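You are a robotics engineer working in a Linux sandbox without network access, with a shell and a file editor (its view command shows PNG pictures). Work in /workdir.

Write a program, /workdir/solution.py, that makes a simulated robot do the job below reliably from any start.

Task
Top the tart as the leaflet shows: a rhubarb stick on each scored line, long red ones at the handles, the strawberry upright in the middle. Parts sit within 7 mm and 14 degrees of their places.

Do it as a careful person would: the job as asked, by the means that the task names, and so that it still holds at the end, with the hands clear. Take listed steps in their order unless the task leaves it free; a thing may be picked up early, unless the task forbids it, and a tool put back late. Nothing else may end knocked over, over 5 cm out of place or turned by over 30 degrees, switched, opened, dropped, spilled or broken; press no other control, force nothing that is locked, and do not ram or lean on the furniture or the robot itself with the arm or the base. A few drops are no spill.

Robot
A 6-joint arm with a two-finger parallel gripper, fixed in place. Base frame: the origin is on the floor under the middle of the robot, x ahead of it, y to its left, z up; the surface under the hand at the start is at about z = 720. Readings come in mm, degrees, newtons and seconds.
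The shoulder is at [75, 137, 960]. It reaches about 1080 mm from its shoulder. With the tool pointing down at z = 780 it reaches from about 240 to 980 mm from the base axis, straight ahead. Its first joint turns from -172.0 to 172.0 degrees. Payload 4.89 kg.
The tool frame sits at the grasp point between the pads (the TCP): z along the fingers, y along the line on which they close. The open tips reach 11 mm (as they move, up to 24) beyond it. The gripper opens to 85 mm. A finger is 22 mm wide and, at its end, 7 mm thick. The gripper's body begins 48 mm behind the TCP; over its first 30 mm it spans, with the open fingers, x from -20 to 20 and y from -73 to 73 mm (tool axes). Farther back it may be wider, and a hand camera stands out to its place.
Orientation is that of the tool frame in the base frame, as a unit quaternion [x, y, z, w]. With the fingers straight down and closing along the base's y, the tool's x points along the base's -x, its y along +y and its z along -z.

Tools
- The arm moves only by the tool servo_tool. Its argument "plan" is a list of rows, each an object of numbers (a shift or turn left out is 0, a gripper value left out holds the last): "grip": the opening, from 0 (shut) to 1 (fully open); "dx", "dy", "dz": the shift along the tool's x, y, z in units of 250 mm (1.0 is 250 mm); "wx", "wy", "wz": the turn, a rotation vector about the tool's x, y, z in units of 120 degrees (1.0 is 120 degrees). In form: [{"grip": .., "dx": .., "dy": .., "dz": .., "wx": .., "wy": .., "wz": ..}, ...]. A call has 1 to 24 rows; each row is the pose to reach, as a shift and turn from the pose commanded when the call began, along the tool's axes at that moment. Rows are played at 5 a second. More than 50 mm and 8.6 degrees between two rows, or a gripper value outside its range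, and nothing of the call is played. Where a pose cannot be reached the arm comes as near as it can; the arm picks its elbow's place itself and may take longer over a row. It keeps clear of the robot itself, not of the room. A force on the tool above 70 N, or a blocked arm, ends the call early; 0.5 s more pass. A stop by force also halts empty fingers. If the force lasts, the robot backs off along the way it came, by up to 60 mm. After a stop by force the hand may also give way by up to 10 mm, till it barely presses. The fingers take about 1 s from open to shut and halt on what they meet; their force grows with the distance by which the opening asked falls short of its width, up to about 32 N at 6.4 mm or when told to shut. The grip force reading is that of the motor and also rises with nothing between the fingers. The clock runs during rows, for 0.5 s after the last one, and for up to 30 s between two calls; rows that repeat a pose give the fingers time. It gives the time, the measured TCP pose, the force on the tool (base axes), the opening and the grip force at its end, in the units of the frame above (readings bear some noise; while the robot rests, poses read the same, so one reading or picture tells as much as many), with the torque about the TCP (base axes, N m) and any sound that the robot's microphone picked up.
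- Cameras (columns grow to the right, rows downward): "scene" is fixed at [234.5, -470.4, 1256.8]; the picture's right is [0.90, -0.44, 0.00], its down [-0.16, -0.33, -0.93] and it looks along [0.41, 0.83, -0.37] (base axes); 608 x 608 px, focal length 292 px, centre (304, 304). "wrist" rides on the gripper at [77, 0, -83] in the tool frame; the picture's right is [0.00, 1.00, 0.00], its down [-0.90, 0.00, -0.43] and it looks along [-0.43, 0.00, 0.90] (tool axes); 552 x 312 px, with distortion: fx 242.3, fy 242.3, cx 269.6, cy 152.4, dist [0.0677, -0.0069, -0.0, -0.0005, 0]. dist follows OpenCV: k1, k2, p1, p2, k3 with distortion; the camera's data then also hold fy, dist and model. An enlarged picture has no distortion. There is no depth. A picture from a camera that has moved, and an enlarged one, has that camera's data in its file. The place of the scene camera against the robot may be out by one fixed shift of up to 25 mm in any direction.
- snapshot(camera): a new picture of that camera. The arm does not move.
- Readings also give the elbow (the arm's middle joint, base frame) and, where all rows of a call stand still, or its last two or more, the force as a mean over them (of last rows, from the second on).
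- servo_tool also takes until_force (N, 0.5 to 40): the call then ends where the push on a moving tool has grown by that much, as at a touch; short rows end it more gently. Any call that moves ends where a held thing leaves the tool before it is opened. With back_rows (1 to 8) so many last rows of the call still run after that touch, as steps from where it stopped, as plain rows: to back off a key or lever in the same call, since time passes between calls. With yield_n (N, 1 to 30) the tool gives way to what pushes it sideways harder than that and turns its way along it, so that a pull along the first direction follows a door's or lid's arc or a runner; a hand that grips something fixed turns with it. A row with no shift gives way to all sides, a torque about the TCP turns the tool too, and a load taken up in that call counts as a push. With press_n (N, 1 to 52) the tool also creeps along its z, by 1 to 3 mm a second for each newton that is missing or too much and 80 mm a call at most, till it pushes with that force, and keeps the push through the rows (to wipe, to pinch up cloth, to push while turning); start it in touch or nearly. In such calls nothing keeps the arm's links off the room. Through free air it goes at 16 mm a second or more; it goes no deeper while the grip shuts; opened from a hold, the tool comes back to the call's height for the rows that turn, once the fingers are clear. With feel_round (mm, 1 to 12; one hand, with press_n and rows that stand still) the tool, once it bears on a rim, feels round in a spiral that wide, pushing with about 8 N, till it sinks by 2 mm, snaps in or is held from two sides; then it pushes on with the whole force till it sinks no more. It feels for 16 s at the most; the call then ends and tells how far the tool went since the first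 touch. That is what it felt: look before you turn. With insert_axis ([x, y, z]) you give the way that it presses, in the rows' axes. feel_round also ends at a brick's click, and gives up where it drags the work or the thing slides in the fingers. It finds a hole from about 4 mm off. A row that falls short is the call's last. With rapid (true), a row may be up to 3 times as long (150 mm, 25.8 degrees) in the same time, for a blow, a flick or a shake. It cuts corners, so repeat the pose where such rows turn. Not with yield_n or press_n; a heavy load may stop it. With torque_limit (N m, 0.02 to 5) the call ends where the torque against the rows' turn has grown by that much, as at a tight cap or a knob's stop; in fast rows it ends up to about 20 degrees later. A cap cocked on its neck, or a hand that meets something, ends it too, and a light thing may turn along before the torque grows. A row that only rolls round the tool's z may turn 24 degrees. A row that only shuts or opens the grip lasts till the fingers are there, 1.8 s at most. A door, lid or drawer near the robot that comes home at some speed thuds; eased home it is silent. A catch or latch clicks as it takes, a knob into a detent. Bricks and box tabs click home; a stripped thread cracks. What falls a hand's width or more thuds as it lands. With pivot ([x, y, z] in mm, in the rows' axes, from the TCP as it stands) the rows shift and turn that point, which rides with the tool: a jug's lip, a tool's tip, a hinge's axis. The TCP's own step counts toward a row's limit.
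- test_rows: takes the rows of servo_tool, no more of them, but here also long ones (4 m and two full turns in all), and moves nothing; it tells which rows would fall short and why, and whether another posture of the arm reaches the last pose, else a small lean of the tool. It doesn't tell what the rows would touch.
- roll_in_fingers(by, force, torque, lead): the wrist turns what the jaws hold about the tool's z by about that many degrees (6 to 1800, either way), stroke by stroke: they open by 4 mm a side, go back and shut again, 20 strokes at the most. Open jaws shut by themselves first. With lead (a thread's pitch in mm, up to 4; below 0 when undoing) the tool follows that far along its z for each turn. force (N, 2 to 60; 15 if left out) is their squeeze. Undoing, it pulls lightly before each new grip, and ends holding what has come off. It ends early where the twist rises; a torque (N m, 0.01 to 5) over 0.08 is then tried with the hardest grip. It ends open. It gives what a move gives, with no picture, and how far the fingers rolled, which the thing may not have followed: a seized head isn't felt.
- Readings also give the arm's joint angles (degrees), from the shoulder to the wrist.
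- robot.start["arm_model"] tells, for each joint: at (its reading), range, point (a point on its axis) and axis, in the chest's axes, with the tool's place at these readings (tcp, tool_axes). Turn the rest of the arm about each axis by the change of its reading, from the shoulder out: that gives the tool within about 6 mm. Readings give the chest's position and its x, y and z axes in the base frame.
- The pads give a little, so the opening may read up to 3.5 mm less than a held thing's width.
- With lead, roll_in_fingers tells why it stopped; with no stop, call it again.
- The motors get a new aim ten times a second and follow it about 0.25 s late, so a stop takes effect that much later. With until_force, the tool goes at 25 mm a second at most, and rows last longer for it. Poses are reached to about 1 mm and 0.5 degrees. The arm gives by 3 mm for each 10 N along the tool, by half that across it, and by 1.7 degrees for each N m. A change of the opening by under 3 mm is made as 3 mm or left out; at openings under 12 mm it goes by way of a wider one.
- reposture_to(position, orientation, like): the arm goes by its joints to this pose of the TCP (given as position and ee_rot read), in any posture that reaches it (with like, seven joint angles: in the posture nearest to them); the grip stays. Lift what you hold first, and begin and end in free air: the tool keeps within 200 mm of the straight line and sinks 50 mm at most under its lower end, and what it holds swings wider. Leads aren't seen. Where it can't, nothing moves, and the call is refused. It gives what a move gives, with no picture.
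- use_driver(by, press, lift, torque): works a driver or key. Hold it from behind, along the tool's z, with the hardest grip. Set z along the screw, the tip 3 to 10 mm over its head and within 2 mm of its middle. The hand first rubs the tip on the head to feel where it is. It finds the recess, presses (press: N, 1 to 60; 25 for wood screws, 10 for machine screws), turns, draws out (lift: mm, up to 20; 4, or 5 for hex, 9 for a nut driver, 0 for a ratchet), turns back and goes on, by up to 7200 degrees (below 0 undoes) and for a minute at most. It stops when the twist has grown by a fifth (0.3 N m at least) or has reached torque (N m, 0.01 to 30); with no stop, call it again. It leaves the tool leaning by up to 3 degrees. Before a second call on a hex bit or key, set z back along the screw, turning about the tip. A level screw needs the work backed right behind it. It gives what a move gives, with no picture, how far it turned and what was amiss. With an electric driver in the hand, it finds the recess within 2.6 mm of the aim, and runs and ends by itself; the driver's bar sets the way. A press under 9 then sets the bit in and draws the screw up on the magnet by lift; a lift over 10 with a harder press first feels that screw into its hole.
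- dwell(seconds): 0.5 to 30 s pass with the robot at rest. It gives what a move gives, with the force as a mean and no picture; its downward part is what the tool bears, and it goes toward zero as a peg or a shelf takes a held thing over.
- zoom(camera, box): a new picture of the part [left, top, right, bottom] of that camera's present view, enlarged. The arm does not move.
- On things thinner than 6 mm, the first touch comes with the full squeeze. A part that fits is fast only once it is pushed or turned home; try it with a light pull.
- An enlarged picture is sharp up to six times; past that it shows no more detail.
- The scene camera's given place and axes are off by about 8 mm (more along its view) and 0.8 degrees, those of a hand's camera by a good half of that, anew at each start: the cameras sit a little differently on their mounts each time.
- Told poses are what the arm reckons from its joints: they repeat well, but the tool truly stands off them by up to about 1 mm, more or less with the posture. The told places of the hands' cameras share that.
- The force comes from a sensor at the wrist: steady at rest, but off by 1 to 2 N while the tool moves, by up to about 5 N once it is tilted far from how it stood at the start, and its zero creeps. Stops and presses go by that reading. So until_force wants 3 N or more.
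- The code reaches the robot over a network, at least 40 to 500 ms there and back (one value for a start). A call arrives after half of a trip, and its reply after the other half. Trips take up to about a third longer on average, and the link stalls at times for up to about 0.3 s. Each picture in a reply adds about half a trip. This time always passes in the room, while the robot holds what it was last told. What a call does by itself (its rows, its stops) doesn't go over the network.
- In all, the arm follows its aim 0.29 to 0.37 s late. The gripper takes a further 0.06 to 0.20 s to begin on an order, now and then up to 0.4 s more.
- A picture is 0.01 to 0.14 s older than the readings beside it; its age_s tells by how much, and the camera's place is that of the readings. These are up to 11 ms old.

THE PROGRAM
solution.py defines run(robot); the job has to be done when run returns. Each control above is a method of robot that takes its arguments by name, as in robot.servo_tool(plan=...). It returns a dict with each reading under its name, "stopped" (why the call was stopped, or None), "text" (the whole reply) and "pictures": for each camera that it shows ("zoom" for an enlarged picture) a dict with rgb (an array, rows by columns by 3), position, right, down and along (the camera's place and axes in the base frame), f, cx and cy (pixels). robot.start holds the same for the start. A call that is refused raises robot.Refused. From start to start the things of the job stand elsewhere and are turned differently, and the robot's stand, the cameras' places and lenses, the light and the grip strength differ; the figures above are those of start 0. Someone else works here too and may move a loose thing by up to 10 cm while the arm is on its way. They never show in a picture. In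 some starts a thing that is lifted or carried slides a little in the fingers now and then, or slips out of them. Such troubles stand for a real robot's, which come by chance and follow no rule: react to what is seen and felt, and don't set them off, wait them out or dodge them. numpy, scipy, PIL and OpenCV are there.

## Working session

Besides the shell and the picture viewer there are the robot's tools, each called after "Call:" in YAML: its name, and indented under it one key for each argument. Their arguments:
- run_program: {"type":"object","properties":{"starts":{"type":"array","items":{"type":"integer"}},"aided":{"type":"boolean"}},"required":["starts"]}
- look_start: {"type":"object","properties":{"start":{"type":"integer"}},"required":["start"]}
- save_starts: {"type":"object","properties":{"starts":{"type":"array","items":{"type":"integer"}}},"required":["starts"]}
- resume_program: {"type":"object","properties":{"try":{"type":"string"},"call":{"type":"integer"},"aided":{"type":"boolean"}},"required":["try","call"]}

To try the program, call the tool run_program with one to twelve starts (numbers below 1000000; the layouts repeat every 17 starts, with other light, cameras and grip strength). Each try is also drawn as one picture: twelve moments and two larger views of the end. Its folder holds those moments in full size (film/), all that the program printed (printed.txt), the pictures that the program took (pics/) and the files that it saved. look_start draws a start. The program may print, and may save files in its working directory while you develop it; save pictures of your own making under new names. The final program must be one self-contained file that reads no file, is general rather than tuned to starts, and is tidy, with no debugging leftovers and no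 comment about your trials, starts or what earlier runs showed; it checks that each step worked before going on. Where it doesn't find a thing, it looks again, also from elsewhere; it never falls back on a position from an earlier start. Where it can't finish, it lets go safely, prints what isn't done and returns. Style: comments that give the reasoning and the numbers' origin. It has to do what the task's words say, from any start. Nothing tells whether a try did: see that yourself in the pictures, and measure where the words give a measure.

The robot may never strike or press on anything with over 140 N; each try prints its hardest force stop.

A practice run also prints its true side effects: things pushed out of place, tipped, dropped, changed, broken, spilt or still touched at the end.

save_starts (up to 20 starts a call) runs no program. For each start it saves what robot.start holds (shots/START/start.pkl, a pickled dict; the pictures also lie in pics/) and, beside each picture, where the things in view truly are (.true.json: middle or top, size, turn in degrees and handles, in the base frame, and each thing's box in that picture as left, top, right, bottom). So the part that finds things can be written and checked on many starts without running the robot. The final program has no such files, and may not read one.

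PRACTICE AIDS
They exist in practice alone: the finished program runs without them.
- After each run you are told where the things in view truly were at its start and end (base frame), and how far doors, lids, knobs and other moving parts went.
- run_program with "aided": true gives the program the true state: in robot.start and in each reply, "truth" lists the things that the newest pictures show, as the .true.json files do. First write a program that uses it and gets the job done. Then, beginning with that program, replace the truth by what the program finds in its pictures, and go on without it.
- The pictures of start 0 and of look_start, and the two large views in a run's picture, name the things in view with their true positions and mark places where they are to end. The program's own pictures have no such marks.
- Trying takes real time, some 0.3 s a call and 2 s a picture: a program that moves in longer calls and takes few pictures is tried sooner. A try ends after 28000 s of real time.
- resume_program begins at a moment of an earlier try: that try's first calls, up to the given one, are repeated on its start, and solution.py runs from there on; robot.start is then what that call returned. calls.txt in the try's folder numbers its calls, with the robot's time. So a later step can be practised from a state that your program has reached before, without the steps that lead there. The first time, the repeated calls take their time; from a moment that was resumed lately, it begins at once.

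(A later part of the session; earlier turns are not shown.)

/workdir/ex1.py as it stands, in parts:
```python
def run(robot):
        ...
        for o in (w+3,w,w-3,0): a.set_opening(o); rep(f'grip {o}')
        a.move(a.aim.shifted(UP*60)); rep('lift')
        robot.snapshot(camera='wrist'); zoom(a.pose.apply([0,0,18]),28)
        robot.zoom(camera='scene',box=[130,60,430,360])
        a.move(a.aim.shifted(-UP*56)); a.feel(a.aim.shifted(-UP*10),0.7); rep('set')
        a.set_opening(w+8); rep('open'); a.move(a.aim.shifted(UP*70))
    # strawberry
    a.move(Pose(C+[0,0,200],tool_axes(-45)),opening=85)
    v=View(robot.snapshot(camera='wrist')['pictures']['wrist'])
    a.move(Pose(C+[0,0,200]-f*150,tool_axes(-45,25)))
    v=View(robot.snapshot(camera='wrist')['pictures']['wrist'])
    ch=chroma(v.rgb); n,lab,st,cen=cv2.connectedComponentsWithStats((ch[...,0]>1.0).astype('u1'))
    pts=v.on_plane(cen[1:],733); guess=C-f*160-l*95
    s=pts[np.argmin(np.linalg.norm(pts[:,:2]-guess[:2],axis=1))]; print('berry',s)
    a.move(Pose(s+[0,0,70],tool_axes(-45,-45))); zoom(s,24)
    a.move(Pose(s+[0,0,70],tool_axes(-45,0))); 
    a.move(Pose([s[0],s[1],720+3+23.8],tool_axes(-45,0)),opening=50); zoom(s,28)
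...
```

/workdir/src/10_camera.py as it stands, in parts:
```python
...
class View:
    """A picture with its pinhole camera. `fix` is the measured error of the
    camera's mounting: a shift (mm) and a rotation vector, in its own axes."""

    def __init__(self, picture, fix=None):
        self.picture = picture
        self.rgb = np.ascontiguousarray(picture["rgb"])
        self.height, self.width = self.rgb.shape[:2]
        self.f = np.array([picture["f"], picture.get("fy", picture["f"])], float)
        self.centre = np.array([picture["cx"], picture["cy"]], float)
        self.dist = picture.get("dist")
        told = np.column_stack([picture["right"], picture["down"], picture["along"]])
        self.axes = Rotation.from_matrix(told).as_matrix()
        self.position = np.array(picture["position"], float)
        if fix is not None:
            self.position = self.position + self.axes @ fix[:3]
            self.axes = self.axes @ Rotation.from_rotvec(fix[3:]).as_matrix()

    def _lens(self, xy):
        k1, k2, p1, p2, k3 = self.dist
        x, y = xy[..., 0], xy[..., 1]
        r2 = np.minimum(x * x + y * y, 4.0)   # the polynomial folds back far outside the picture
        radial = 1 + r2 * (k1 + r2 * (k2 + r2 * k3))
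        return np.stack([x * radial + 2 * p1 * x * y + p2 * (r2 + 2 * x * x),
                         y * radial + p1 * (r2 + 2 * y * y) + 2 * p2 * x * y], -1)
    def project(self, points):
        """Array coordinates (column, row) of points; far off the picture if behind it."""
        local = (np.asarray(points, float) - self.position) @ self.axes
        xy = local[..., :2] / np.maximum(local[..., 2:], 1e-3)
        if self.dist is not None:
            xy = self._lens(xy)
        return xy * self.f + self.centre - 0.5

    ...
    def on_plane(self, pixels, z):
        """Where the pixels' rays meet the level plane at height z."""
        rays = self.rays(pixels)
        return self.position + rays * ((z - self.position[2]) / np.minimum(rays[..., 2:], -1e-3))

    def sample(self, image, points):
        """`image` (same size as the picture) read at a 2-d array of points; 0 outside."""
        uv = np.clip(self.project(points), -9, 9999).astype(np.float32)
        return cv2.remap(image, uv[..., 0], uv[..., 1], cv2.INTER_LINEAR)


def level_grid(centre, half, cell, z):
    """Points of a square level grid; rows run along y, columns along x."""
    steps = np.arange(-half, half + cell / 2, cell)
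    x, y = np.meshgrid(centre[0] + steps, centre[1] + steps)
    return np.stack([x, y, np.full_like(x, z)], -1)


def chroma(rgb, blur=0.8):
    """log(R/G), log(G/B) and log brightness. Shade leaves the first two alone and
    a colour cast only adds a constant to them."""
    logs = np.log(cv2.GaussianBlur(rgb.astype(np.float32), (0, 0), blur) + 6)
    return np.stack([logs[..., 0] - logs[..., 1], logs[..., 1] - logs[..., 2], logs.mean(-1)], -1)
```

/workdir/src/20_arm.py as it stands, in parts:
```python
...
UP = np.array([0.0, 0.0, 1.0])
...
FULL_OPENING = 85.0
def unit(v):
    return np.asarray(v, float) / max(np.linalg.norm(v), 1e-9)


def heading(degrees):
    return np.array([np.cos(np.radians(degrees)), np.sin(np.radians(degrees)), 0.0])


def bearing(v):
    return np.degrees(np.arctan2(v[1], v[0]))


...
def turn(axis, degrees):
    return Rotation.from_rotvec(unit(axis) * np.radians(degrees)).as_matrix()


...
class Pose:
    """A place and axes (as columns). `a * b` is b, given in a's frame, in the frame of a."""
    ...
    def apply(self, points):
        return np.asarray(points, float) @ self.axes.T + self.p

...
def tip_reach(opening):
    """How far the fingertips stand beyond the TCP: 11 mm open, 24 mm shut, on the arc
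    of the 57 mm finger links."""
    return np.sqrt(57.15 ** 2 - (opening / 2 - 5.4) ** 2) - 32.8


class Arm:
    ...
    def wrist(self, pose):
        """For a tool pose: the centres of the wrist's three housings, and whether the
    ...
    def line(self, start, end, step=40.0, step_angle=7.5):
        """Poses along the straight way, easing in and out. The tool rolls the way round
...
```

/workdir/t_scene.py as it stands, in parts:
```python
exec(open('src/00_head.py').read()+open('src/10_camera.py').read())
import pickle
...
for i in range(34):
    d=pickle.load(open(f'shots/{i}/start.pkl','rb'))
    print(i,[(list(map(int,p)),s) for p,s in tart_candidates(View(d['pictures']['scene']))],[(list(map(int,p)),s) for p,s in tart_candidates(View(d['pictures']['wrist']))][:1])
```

View /workdir/tmp/a.png

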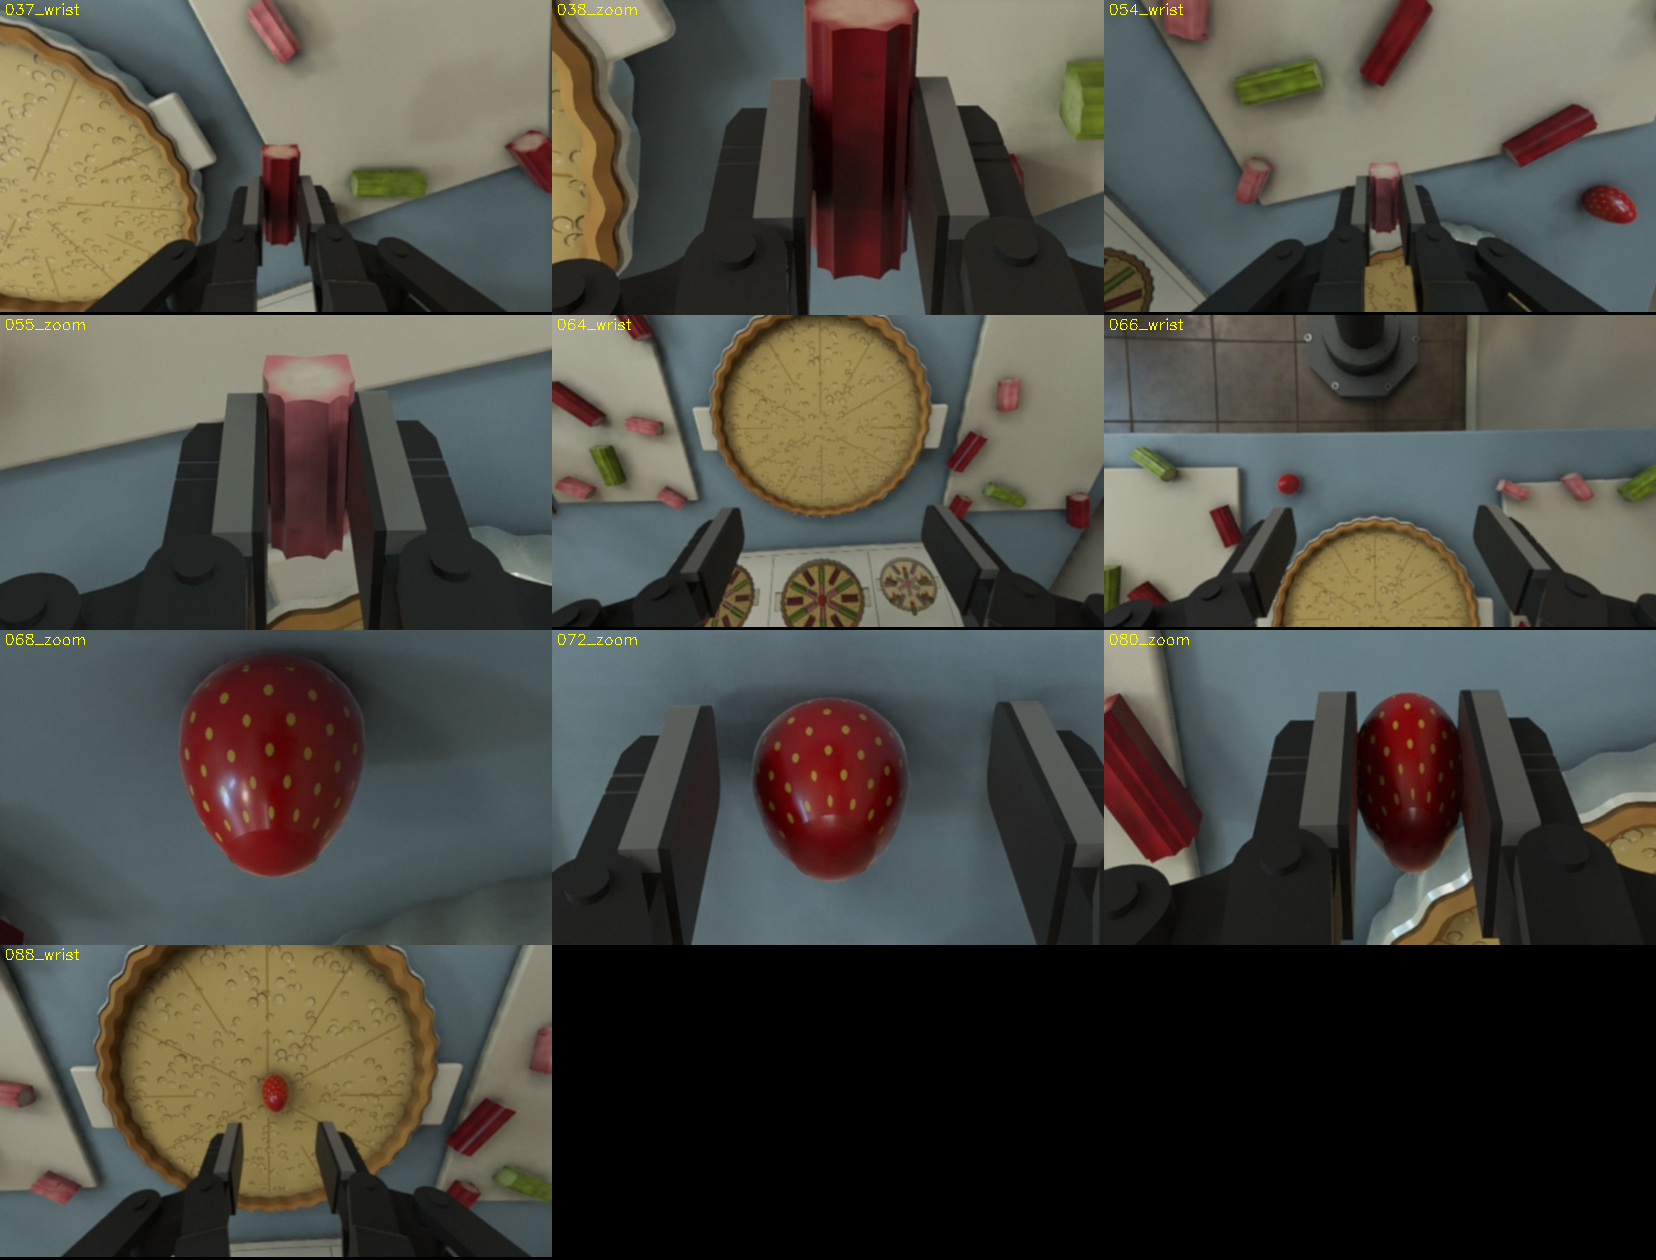

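View /workdir/tmp/b.png

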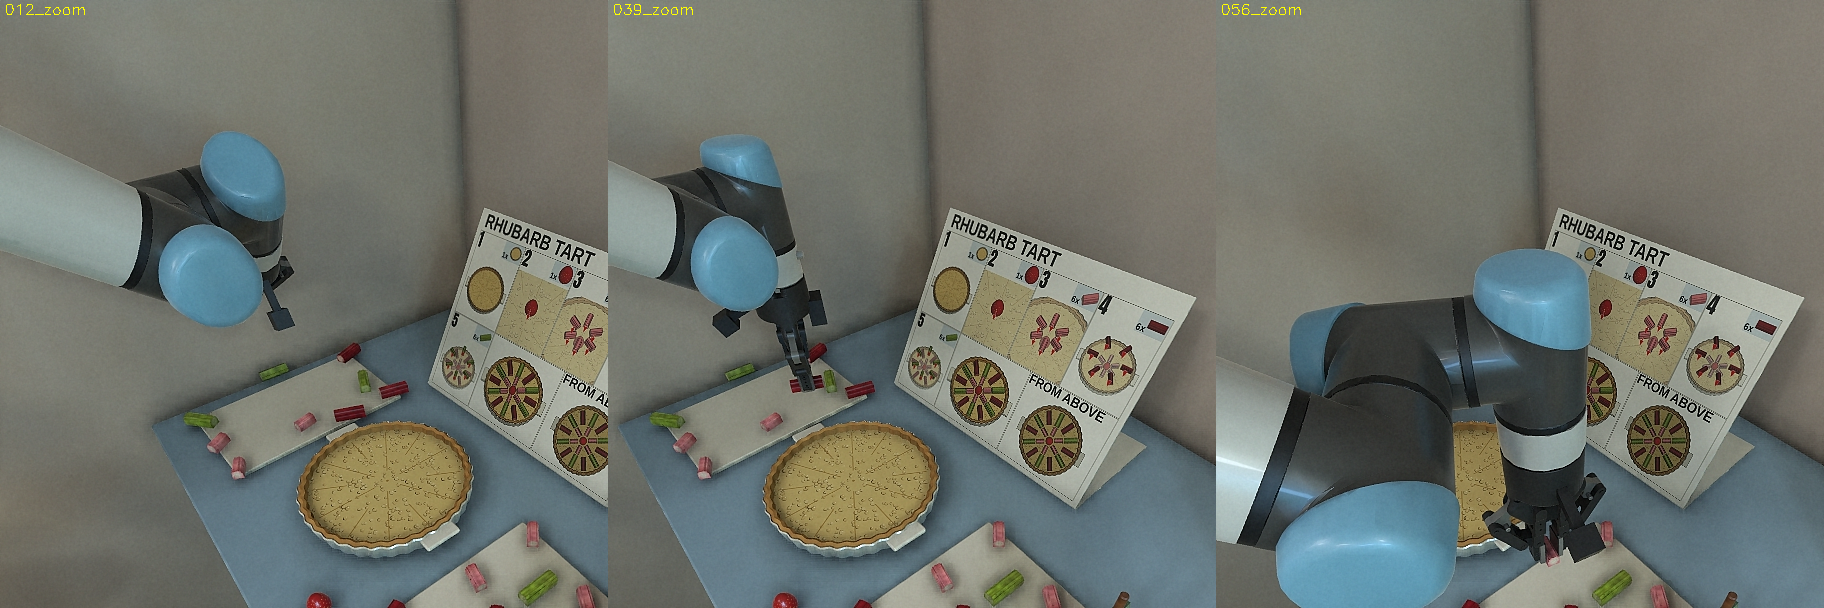

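```bash
cd /workdir; cat > src/30_tart.py <<'E'
# --------------------------------------------------------------------------- the tart

FILLING_DEPTH = 22.0      # the filling's top above the table
FILLING_RADIUS = 108.0    # the flat part inside the crust
TEXTURE_CELL = 0.5


def masked_blur(image, mask, sigma):
    mask = mask.astype(np.float32)
    return cv2.GaussianBlur(image * mask, (0, 0), sigma) / (cv2.GaussianBlur(mask, (0, 0), sigma) + 1e-3)


def tart_candidates(view, z, centre, half):
    """Places that look like an even yellow disc with a cool-coloured ring round it, best first."""
    cell = 5
    grid = level_grid(centre, half, cell, z)
    colour = view.sample(chroma(view.rgb), grid)
    seen = view.sample(view.clear.astype(np.float32), grid) > 0.99
    yellow = colour[..., 1] - 0.7 * np.abs(colour[..., 0] - 0.15)
    radius = np.linalg.norm(level_grid((0, 0), 180, cell, 0), axis=-1)

    def mean(image, area):
        kernel = area.astype(np.float32) / area.sum()
        total, share = (cv2.filter2D(np.float32(i), -1, kernel, borderType=cv2.BORDER_CONSTANT)
                        for i in (image * seen, seen))
        return total / np.maximum(share, 0.3), share

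    inside, share = mean(yellow, radius < 95)
    spread = np.sqrt(np.maximum(mean(yellow ** 2, radius < 95)[0] - inside ** 2, 0))
    around = mean(colour[..., 0] + colour[..., 1], (radius > 145) & (radius < 175))[0]
    score = np.where(share > 0.5, inside - spread - 0.6 * around, -9)
    places = []
    while score.max() > 0.2 and len(places) < 3:
        places.append(grid.reshape(-1, 3)[score.argmax()])
        score[np.linalg.norm(grid - places[-1], axis=-1) < 150] = -9
    return places


def filling_texture(view, points):
    """The filling's fine pattern (bubbles, scored lines) at `points`, and where filling is seen."""
    colour = chroma(view.rgb, 0.6)
    a, b = colour[..., 0], colour[..., 1]
    filling = view.clear & (b > 0.35) & (a > -0.03) & (a < 0.33) & (b > 1.7 * a)
    filling = cv2.morphologyEx(filling.astype(np.uint8), cv2.MORPH_CLOSE, np.ones((3, 3)))
    filling = cv2.erode(filling, np.ones((5, 5))).astype(np.float32)
    seen = view.sample(filling, points) > 0.99
    brightness = view.sample(np.ascontiguousarray(colour[..., 2]), points)
    fine = masked_blur(brightness, seen, 0.8) - masked_blur(brightness, seen, 3 / TEXTURE_CELL)
    return np.clip(fine, -0.08, 0.08) * seen, seen


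def best_shift(image, patch):
    """Where `patch` fits best in the larger `image`: mm from the middle, and the correlation."""
    score = np.nan_to_num(cv2.matchTemplate(image, patch, cv2.TM_CCORR_NORMED))
    row, column = np.unravel_index(score[1:-1, 1:-1].argmax(), np.subtract(score.shape, 2))
    near = score[row:row + 3, column:column + 3]
    peak = [index + 1 + np.clip((c - a) / max(2 * (2 * b - a - c), 1e-9), -1, 1)
            for index, (a, b, c) in ((column, near[1]), (row, near[:, 1]))]
    return (peak - (np.array(score.shape[::-1]) - 1) / 2) * TEXTURE_CELL, float(near[1, 1])


def calibrate(views, centre):
    """The hand camera's mounting error and the filling's height, such that the filling's
    pattern falls on the same places in all views. Returns (fix, z, rms in mm) or None."""
    x = np.r_[np.zeros(6), centre[2]]
    for search in (50, 8):                                   # cells, for the first and the second pass
        cams = [view.with_fix(x[:6]) for view in views]
        grid = level_grid(centre, 130, TEXTURE_CELL, x[6])
        maps = [filling_texture(cam, grid) for cam in cams]
        pairs = []
        for i, j in combinations(range(len(cams)), 2):
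            shift, _ = best_shift(np.pad(maps[j][0], search), maps[i][0])
            dx, dy = np.round(shift / TEXTURE_CELL).astype(int)
            here, there = [], []
            for row, column in product(range(100, 421, 40), repeat=2):
                a = np.s_[row - 30:row + 30, column - 30:column + 30]
                b = np.s_[row + dy - 40:row + dy + 40, column + dx - 40:column + dx + 40]
                if min(maps[i][1][a].mean(), maps[j][1][b].mean()) > 0.85:
                    step, score = best_shift(maps[j][0][b], maps[i][0][a])
                    if score > 0.45:
                        here.append(grid[row, column])
                        there.append(grid[row + dy, column + dx] + np.r_[step, 0])
            if here:
                pairs.append((i, j, cams[i].project(here), cams[j].project(there)))
        if len({i for pair in pairs for i in pair[:2]}) < len(views):
            return None

        def misfit(x):
            cams = [view.with_fix(x[:6]) for view in views]
            gaps = [(cams[i].on_plane(a, x[6]) - cams[j].on_plane(b, x[6]))[:, :2] for i, j, a, b in pairs]
            # The mounting is known to be off by some 5 mm and half a degree at most.
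            return np.r_[np.concatenate(gaps).ravel(), x[:3] / 5, x[3:6] / 0.01]

        fit = least_squares(misfit, x, loss="soft_l1", f_scale=0.5, x_scale=[1, 1, 1, .003, .003, .003, 1])
        x = fit.x
    return x[:6], x[6], float(np.sqrt(np.mean(fit.fun[:-6] ** 2)))


def read_scored_lines(view, centre):
    """The tart's frame (origin in the middle, x towards a handle) from its twelve lines, or None."""
    grid = level_grid(centre, 140, TEXTURE_CELL, centre[2])
    texture, _ = filling_texture(view, grid)
    darkness = -cv2.GaussianBlur(texture, (0, 0), 1.0)

    def lines(angle, outer, inner):
        # All twelve lines run from 58 to 108 mm; every second one goes on inwards to 22 mm.
        spokes = [(30 * k, np.arange(58, 106, 0.5), outer) for k in range(12)]
        spokes += [(30 + 60 * k, np.arange(22, 54, 0.5), inner) for k in range(6)]
        return np.concatenate([np.outer(radii, heading(angle + a)[:2]) for a, radii, use in spokes if use])

    def contrast(x, outer=True, inner=True):
        cells = (lines(x[2], outer, inner) + x[:2] + 140) / TEXTURE_CELL
        return ndimage.map_coordinates(darkness, cells.T[::-1], order=1).mean()

    trials = []
    for angle in np.arange(0, 60, 0.75):
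        patch = np.zeros((441, 441), np.float32)
        patch[tuple(np.round(lines(angle, True, True) / TEXTURE_CELL + 220).astype(int).T[::-1])] = 1
        guess = np.r_[best_shift(darkness, patch)[0], angle]
        trials.append((contrast(guess), guess))
    score, guess = max(trials, key=lambda trial: trial[0])
    x = minimize(lambda x: -contrast(x) / score, guess, method="Nelder-Mead",
                 options={"initial_simplex": guess + np.vstack([np.zeros(3), 0.4 * np.eye(3)])}).x
    if score < 1.25 * np.median([trial[0] for trial in trials]):
        return None
    middle = centre + np.r_[x[:2], 0]

    # The white handles stand out from 128 to 146 mm, a little above the filling, on a short line.
    r, w = np.meshgrid(np.r_[-141:-131:2, 133:143:2], np.arange(-18, 19, 3))
    tabs = np.stack([r, w, np.full(r.shape, 5)], -1)
    brightness = np.ascontiguousarray(chroma(view.rgb)[..., 2])
    frames = [Pose(middle, turn(UP, x[2] + 30 * k)) for k in range(6)]
    return max(frames, key=lambda frame: np.percentile(view.sample(brightness, frame.apply(tabs)), 20))
E
python3 - <<'E'
s=open('src/10_camera.py').read()
s=s.replace('''    def __init__(self, picture, fix=None):
        self.picture = picture
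''','''    def __init__(self, picture):
''').replace('''        self.axes = Rotation.from_matrix(told).as_matrix()
        self.position = np.array(picture["position"], float)
        if fix is not None:
            self.position = self.position + self.axes @ fix[:3]
            self.axes = self.axes @ Rotation.from_rotvec(fix[3:]).as_matrix()
''','''        self.axes = Rotation.from_matrix(told).as_matrix()
        self.position = np.array(picture["position"], float)
        self.clear = np.ones((self.height, self.width), bool)     # pixels that the fingers don't hide

    def with_fix(self, fix):
        """The same picture with the camera's mounting error taken out: a shift (mm) and a
        rotation vector, both in the camera's own axes."""
        view = copy(self)
        view.position = self.position + self.axes @ fix[:3]
        view.axes = self.axes @ Rotation.from_rotvec(fix[3:]).as_matrix()
        return view
''').replace('''"""A picture with its pinhole camera. `fix` is the measured error of the
    camera's mounting: a shift (mm) and a rotation vector, in its own axes."""''','"""A picture with its camera."""')
open('src/10_camera.py','w').write(s)
E
cat > src/00_head.py <<'E'
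from copy import copy
from itertools import combinations, product

import cv2
import numpy as np
from scipy import ndimage
from scipy.optimize import least_squares, minimize
from scipy.spatial.transform import Rotation

E
cat > dev.py <<'E'
import glob,json,pickle,time,sys,os
for f in sorted(glob.glob('/workdir/src/[0-8]*.py')): exec(compile(open(f).read(),f,'exec'))
def load(f):
    j=json.load(open(f[:-4]+'.json')); j['rgb']=cv2.imread(f)[...,::-1]; return View(j)
np.set_printoptions(precision=2,suppress=True,linewidth=160)
E
cat > t_cal.py <<'E'
exec(open('dev.py').read())
outs=[]
for s,c in ((3,(522,504)),(13,(448,582)),(15,(512,-448)),(11,(509,491))):
    V=[load(f) for f in sorted(glob.glob(f'runs/007_start{s}/pics/*wrist.png'))[1:]]
    C=np.array([*c,742.])
    for sel in ((5,6,7,8,9,10),(5,6,8,9),(5,7,9,10),(1,5,8,10)):
        t=time.time(); r=calibrate([V[i] for i in sel],C)
        if r is None: print(s,sel,None); continue
        fix,z,rms=r
        t1=time.time()
        T=read_scored_lines(V[5].with_fix(fix),np.r_[c,z])
        print(s,sel,fix[:3],np.degrees(fix[3:]),round(z,2),round(rms,2),T and (T.p,round(bearing(T.axes[:,0]),2)),round(t1-t,1),round(time.time()-t1,1))
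    g=T.apply(level_grid((0,0),150,.33,0)); outs.append(np.mean([V[i].with_fix(fix).sample(V[i].rgb,g) for i in (5,)],0).astype('u1'))
cv2.imwrite('tmp/a.png',np.hstack(outs[2:])[...,::-1])
E
python3 t_cal.py
```

```text
3 (5, 6, 7, 8, 9, 10) [-3.13  1.54  1.54] [-0.08  0.35  0.  ] 742.93 0.13 (array([530.43, 516.18, 742.93]), np.float64(135.03)) 2.7 0.8
3 (5, 6, 8, 9) [-3.72  1.67 -1.03] [-0.06  0.46 -0.16] 743.36 0.12 (array([530.51, 516.26, 743.36]), np.float64(135.19)) 1.3 0.7
3 (5, 7, 9, 10) [-3.04  1.47  1.96] [-0.09  0.34  0.13] 742.86 0.11 (array([530.4 , 516.15, 742.86]), np.float64(134.9)) 1.3 0.7
3 (1, 5, 8, 10) [-3.77  2.19  0.18] [-0.17  0.49 -0.09] 745.62 0.12 (array([531.19, 516.8 , 745.62]), np.float64(135.12)) 1.2 0.7
13 (5, 6, 7, 8, 9, 10) [-2.06  3.24 -0.67] [0.1  0.09 0.34] 742.25 0.22 (array([459.63, 587.01, 742.25]), np.float64(134.94)) 2.2 0.7
13 (5, 6, 8, 9) [-1.81  3.06 -0.94] [0.08 0.   0.38] 742.14 0.11 (array([459.7 , 586.93, 742.14]), np.float64(134.9)) 1.1 0.7
13 (5, 7, 9, 10) [-2.32  3.61 -2.79] [0.18 0.17 0.15] 741.94 0.28 (array([459.06, 587.43, 741.94]), np.float64(135.12)) 1.1 0.7
13 (1, 5, 8, 10) [-1.72  3.24  1.64] [0.09 0.03 0.23] 742.45 0.25 (array([459.85, 586.56, 742.45]), np.float64(135.05)) 1.0 0.9
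15 (5, 6, 7, 8, 9, 10) [-4.31  2.84  3.05] [-0.32 -0.14  0.79] 742.59 0.44 (array([ 516.94, -459.3 ,  742.59]), np.float64(44.88)) 2.9 0.8
15 (5, 6, 8, 9) [-4.64  2.48  2.92] [-0.31 -0.07  0.81] 742.21 0.15 (array([ 516.63, -459.02,  742.21]), np.float64(44.87)) 1.1 0.7
15 (5, 7, 9, 10) [-5.84  3.44  3.54] [-0.26  0.23  0.38] 742.74 0.35 (array([ 517.28, -459.36,  742.74]), np.float64(45.3)) 1.1 0.7
15 (1, 5, 8, 10) [-4.6   1.76  2.94] [-0.47 -0.09  0.78] 741.75 0.28 (array([ 516.64, -459.04,  741.75]), np.float64(44.9)) 1.1 0.7
11 (5, 6, 7, 8, 9, 10) [ 5.64  0.59 -4.23] [ 0.31  0.16 -0.64] 742.28 0.22 (array([495.44, 480.43, 742.28]), np.float64(135.37)) 2.4 0.7
11 (5, 6, 8, 9) [ 6.41  0.85 -4.29] [ 0.34  0.01 -0.45] 742.42 0.14 (array([495.44, 480.6 , 742.42]), np.float64(135.17)) 1.1 0.7
11 (5, 7, 9, 10) [ 6.1   0.56 -3.73] [ 0.31  0.03 -0.35] 742.36 0.17 (array([495.5 , 480.4 , 742.36]), np.float64(135.07)) 1.2 0.7
11 (1, 5, 8, 10) [ 6.12  0.83 -6.34] [ 0.39  0.04 -0.45] 742.06 0.16 (array([495.29, 480.18, 742.06]), np.float64(135.17)) 1.1 0.7
```

```bash
cd /workdir; cat > t_rad.py <<'E'
exec(open('dev.py').read())
V=[load(f) for f in sorted(glob.glob(f'runs/007_start11/pics/*wrist.png'))[1:]]
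fix,z,_=calibrate([V[i] for i in (5,6,7,8,9,10)],np.array([509,491,742.]))
T=read_scored_lines(V[5].with_fix(fix),np.r_[509,491,z])
r,w=np.meshgrid(np.arange(0,150,.2),np.arange(-20,20,.2))
rows=[]
for off in (0,30):
    acc=[]
    for k in range(6):
        if off==0 and k not in(0,3) and False: continue
        F=T*Pose([0,0,0],turn(UP,off+60*k))
        for i in (5,6,7): acc.append(V[i].with_fix(fix).sample(V[i].rgb,F.apply(np.stack([r,w,0*r],-1))))
    m=np.median(acc,0); prof=m[97:104,:,1].mean(0)-m[[85,86,114,115],:,1].mean(0)
    on=np.where(ndimage.uniform_filter1d(prof,3)<prof[300:500].mean()/2)[0]*.2
    print(off,[ (round(g[0],1),round(g[-1],1)) for g in np.split(on,np.where(np.diff(on)>.3)[0]+1)])
    m=np.clip((m-m.mean())*2+128,0,255).astype('u1')
    for q in range(0,150,10): cv2.putText(m,str(q),(q*5,15),0,.4,(255,255,255)); m[20:30,q*5]=255
    rows.append(m)
# leaflet plan view
im=cv2.imread('runs/003_start5/pics/007_zoom.png')[...,::-1].copy()
c=chroma(im,.5); m=((c[...,0]>.45)|(c[...,0]<-.02)&(c[...,1]>.6)).astype('u1'); m[:, 385:]=0; m=cv2.morphologyEx(m,cv2.MORPH_OPEN,np.ones((5,5)))
n,lab,st,cen=cv2.connectedComponentsWithStats(m)
mid=cen[1:][np.argmin(np.linalg.norm(cen[1:]-[272,202],axis=1))]
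for i in range(1,n):
    p=np.argwhere(lab==i)[:,::-1]-mid; d=unit(cen[i]-mid); t=p@d
    print(st[i,4],round(bearing(d)),round(np.linalg.norm(cen[i]-mid),1),round(t.min()-.5,1),round(t.max()+.5,1), c[lab==i].mean(0))
big=cv2.resize(im[90:315,140:410],None,fx=750/270,fy=750/270,interpolation=cv2.INTER_CUBIC)
cv2.imwrite('tmp/a.png',np.vstack(rows+[big])[...,::-1])
E
python3 t_rad.py
```

```text
0 [(np.float64(0.0), np.float64(2.4)), (np.float64(57.8), np.float64(107.0))]
30 [(np.float64(0.0), np.float64(2.4)), (np.float64(20.8), np.float64(53.0)), (np.float64(57.8), np.float64(106.8))]
414 -90 66.8 47.8 85.8 [-0.08  0.83  3.98]
370 -121 66.4 46.6 86.5 [0.71 0.09 3.67]
454 -61 66.6 46.6 87.1 [0.69 0.13 3.66]
411 -31 66.8 47.4 86.1 [-0.08  0.85  3.97]
359 -151 66.3 47.0 85.7 [-0.08  0.81  3.99]
224 -90 29.5 17.8 41.8 [0.53 0.11 4.23]
216 -31 30.0 17.5 42.6 [0.53 0.11 4.24]
197 -152 29.4 16.9 42.1 [0.53 0.11 4.25]
390 0 0.0 -0.5 0.5 [0.95 0.22 3.8 ]
497 0 66.9 47.2 86.2 [0.7  0.14 3.63]
421 179 66.3 46.8 85.9 [0.69 0.12 3.69]
225 148 29.5 17.1 42.2 [0.53 0.11 4.28]
205 28 29.9 17.3 42.2 [0.53 0.11 4.23]
233 88 29.8 17.2 42.3 [0.53 0.12 4.24]
409 150 66.3 47.1 85.5 [-0.08  0.85  4.02]
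378 29 66.6 47.4 86.0 [-0.07  0.81  3.96]
404 59 66.4 46.7 87.0 [0.69 0.11 3.66]
463 119 66.7 46.3 86.7 [0.71 0.14 3.69]
409 89 66.7 48.1 85.2 [-0.07  0.84  3.99]
```

View /workdir/tmp/a.png

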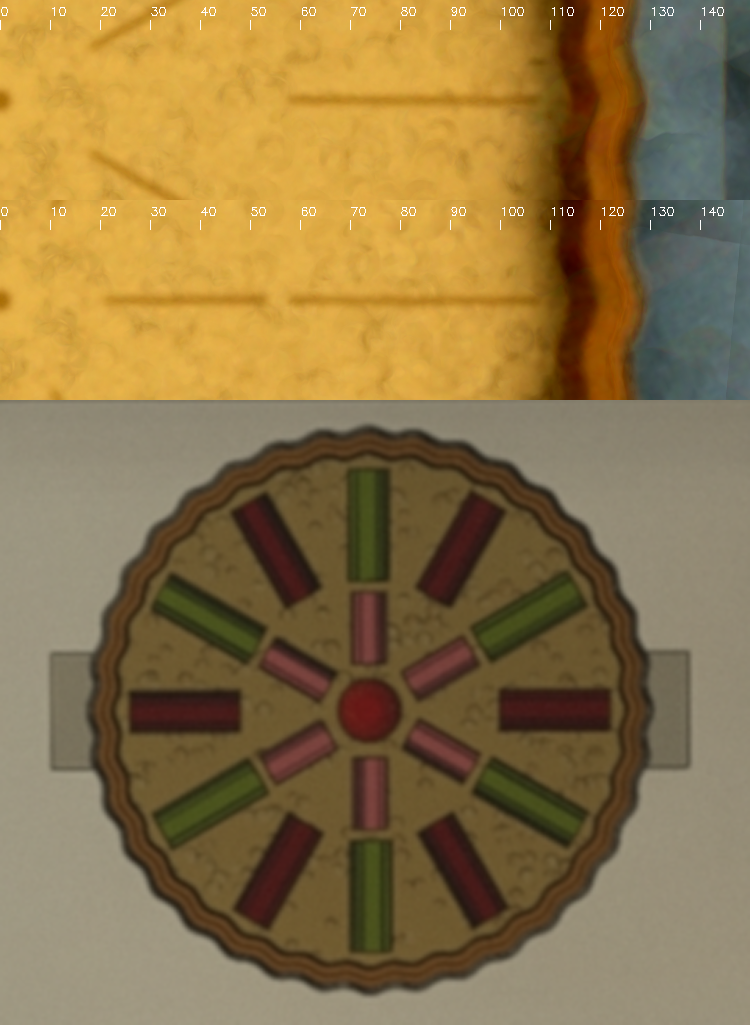

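```bash
cd /workdir; cat > t_col.py <<'E'
exec(open('dev.py').read())
import collections
S=collections.defaultdict(list)
W=np.zeros((700,900,3),'u1')+255
def dot(a,b,col): cv2.circle(W,(int(200+a*300),int(550-b*300)),2,col,-1)
for i in range(34):
    d=pickle.load(open(f'shots/{i}/start.pkl','rb')); v=View(d['pictures']['wrist']); c=chroma(v.rgb)
    for t in json.load(open(f'shots/{i}/pics/000_wrist.true.json'))['things']:
        if 'box' in t and t['box'][3]<190 and t['box'][0]>5 and t['box'][2]<547 and t['box'][1]>3:
            x0,y0,x1,y1=t['box']; x,y=(x0+x1)//2,(y0+y1)//2
            m=np.median(c[y-3:y+4,x-3:x+4].reshape(-1,3),0); k=t['name'].split()[1] if 'stick' in t['name'] else t['name']
            S[k].append(m); dot(m[0],m[1],{'red':(0,0,160),'pink':(200,100,255),'green':(0,160,0)}.get(k,(0,0,0)))
for k,v in S.items(): print(k,len(v),np.percentile(v,[0,10,50,90,100],axis=0).T.round(2).tolist())
for s in (3,13,15,11):
    V=[load(f) for f in sorted(glob.glob(f'runs/007_start{s}/pics/*wrist.png'))[1:]]
    C={3:(530,516),13:(460,587),15:(517,-459),11:(495,480)}[s]; f=heading(-45 if s==15 else 45); l=np.cross(UP,f)
    for v in V[:6]:
        c=chroma(v.rgb); o=[]
        for p,h in ((np.r_[C,742],50),(np.r_[C,720]-f*150,8),(np.r_[C,728]-l*270,40)):
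            o.append(np.median(v.sample(c,level_grid(p,h,2,p[2])).reshape(-1,3),0))
        print(s,*o)
    c=chroma(V[3].rgb)[:190].reshape(-1,3)[::40]
    for a,b,_ in c: W[int(550-b*300)%700,int(200+a*300)%900]=(255,0,0)
for a in np.arange(-.5,2.4,.5): cv2.putText(W,str(a),(int(200+a*300),690),0,.4,(0,0,0)); W[:,int(200+a*300)]=200
for b in np.arange(0,1.8,.5): W[int(550-b*300)]=200
cv2.imwrite('tmp/a.png',W)
E
python3 t_col.py
```

```text
red 45 [[0.61, 0.91, 1.17, 1.29, 1.36], [-0.17, -0.11, -0.03, 0.02, 0.05], [3.59, 3.74, 3.89, 4.1, 4.31]]
green 48 [[-0.22, -0.16, -0.12, -0.09, -0.07], [0.75, 0.87, 1.03, 1.11, 1.16], [4.03, 4.23, 4.38, 4.53, 4.62]]
pink 37 [[0.41, 0.45, 0.5, 0.54, 0.59], [-0.02, -0.0, 0.04, 0.08, 0.1], [4.53, 4.66, 4.78, 4.94, 5.07]]
strawberry 3 [[0.98, 1.03, 1.21, 1.35, 1.38], [-0.05, -0.04, 0.01, 0.11, 0.13], [3.87, 3.9, 3.98, 4.29, 4.37]]
3 [0.16 0.56 4.81] [-0.12  0.04  4.71] [0.05 0.18 5.1 ]
3 [0.16 0.57 4.73] [-0.12  0.04  4.63] [0.05 0.18 5.03]
3 [0.16 0.53 4.77] [-0.11  0.04  4.69] [0. 0. 0.]
3 [0.17 0.58 4.8 ] [-0.12  0.04  4.72] [0.06 0.19 5.11]
3 [0.17 0.59 4.68] [0. 0. 0.] [0.06 0.2  4.98]
3 [0.16 0.57 4.79] [-0.11  0.04  4.71] [0.05 0.18 5.07]
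13 [0.15 0.48 4.85] [-0.12 -0.04  4.76] [0.05 0.11 4.99]
13 [0.16 0.47 4.85] [-0.12 -0.04  4.75] [0.05 0.11 4.99]
13 [0.15 0.46 4.82] [-0.12 -0.05  4.77] [0. 0. 0.]
13 [0.17 0.49 4.82] [-0.12 -0.04  4.66] [0.06 0.12 4.96]
13 [0.17 0.49 4.81] [0. 0. 0.] [0.06 0.12 4.96]
13 [0.16 0.48 4.75] [-0.12 -0.04  4.62] [0.05 0.11 4.9 ]
15 [0.12 0.48 4.85] [-0.16 -0.04  4.77] [0.01 0.11 4.85]
15 [0.12 0.48 4.78] [-0.16 -0.04  4.69] [0.01 0.11 4.78]
15 [0.11 0.44 4.9 ] [-0.15 -0.04  4.85] [0. 0. 0.]
15 [0.12 0.49 4.82] [-0.17 -0.04  4.73] [0.02 0.12 4.85]
15 [0.12 0.49 4.81] [0. 0. 0.] [0.02 0.13 4.85]
15 [0.12 0.48 4.88] [-0.15 -0.04  4.82] [0.  0.1 4.2]
11 [0.17 0.51 4.93] [-0.1  -0.01  4.84] [0.07 0.13 5.17]
11 [0.18 0.5  4.82] [-0.09 -0.01  4.73] [0.07 0.14 5.06]
11 [0.17 0.47 4.82] [-0.09 -0.01  4.7 ] [0. 0. 0.]
11 [0.19 0.52 4.73] [-0.11 -0.02  4.69] [0.08 0.15 5.01]
11 [0.19 0.53 4.73] [0. 0. 0.] [0.08 0.16 4.96]
11 [0.18 0.51 4.76] [-0.09 -0.01  4.68] [0.07 0.12 4.89]
```

View /workdir/tmp/a.png

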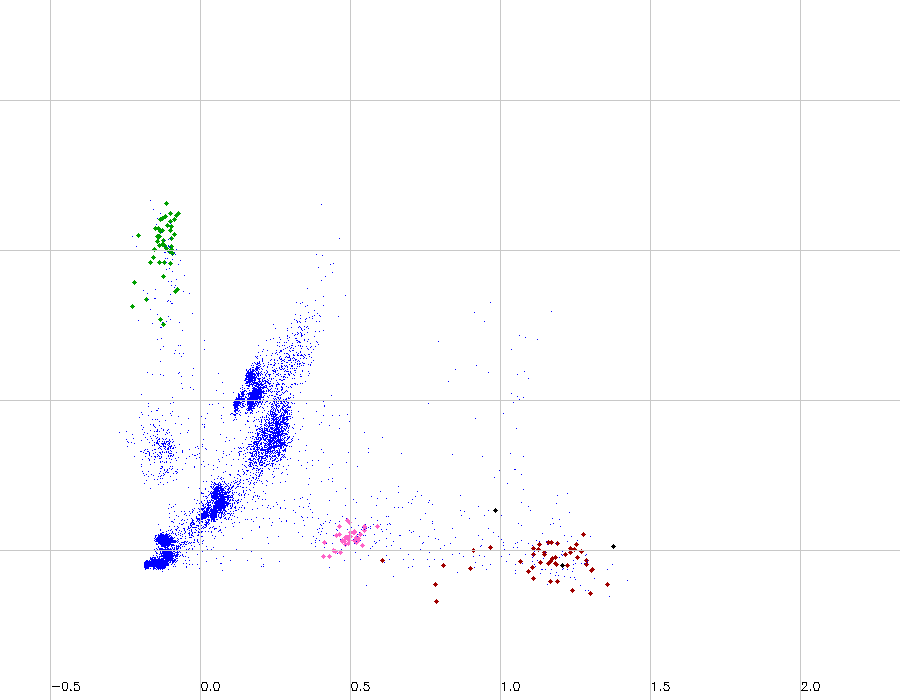

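```bash
cd /workdir; cat > src/25_hand.py <<'E'
# --------------------------------------------------------------------------- the hand's shape

CAMERA_IN_TOOL = np.array([77.0, 0.0, -83.0])


def finger_sections(opening):
    """Cross-sections (z, inner y, outer y, half thickness in x) of one finger with its
    links, from the tip back to the gripper's body."""
    tip, gap = tip_reach(opening), opening / 2
    knuckle = 64 + 9 * opening / FULL_OPENING
    return np.array([(tip, gap, gap + 7, 11), (tip - 9, gap, gap + 8, 11), (tip - 14, gap, gap + 13, 11),
                     (tip - 36, gap, gap + 19, 12), (tip - 46, gap, gap + 30, 18),
                     (-48, 12, knuckle, 20), (-78, 12, knuckle, 20)])


def section_corners(section, side):
    z, inner, outer, half = section
    return np.array([(x, side * y, z) for x in (-half, half) for y in (inner, outer)])


def ring(radius, z, count=20):
    return np.array([radius * heading(a) + z * UP for a in np.arange(0, 360, 360 / count)])


@lru_cache(maxsize=None)
def hand_points(opening):
    """Points on the surface of the hand, in the tool frame."""
    sections = finger_sections(opening)
    points = []
    for a, b in zip(sections, sections[1:]):
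        for z, inner, outer, half in np.linspace(a, b, int((a[0] - b[0]) / 8) + 1, endpoint=False):
            ys = (inner, (inner + outer) / 2, outer)
            points += [(x, side * y, z) for x in np.linspace(-half, half, 5) for y in ys for side in (1, -1)]
    camera = CAMERA_IN_TOOL + 22 * np.array([unit(d) for d in product((-1, 0, 1), repeat=3)])
    box = list(product((-40, -62), (-20, 0, 20), (-85, -110, -135)))       # opposite the camera
    body = [ring(40, z) for z in (-78, -100, -125)] + [ring(45, z) for z in (-150, -175, -200)]
    return np.vstack([points, camera, box, *body])


# The three housings of the wrist count as balls of this radius.
WRIST_BALL = 66 * np.array([unit(d) for d in product((-1, 0, 1), repeat=3)])
E
python3 - <<'E'
s=open('src/00_head.py').read()
s=s.replace("from itertools","from functools import cached_property, lru_cache\nfrom itertools")
open('src/00_head.py','w').write(s)
E
cat > t_hand.py <<'E'
exec(open('dev.py').read())
fix=np.r_[-4.5,2.6,3.0,np.radians([-.31,-.1,.8])]
out=[]
for n,o in (('037_wrist',18),('038_zoom',18),('064_wrist',85),('088_wrist',38),('072_zoom',50),('055_zoom',15)):
    v=load(f'runs/008_start15/pics/{n}.png')
    Rc=np.array([[0,-.9035,-.4285],[1,0,0],[0,-.4285,.9035]])
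    R=v.axes@Rc.T; T=Pose(v.position-R@CAMERA_IN_TOOL,R); v=v.with_fix(fix); im=np.clip(v.rgb*1.6,0,255).astype('u1')
    S=finger_sections(o)
    for s in (1,-1):
        for a,b in zip(S[:-1],S[1:-1]):
            uv=v.project(T.apply(np.vstack([section_corners(a,s),section_corners(b,s)])))
            cv2.polylines(im,[cv2.convexHull(np.round(uv).astype('i4'))],True,(255,255,0))
    out.append(im[:312])
cv2.imwrite('tmp/a.png',np.vstack([np.hstack(out[:3]),np.hstack(out[3:])])[...,::-1])
E
python3 t_hand.py
```

```text
(no output)
```

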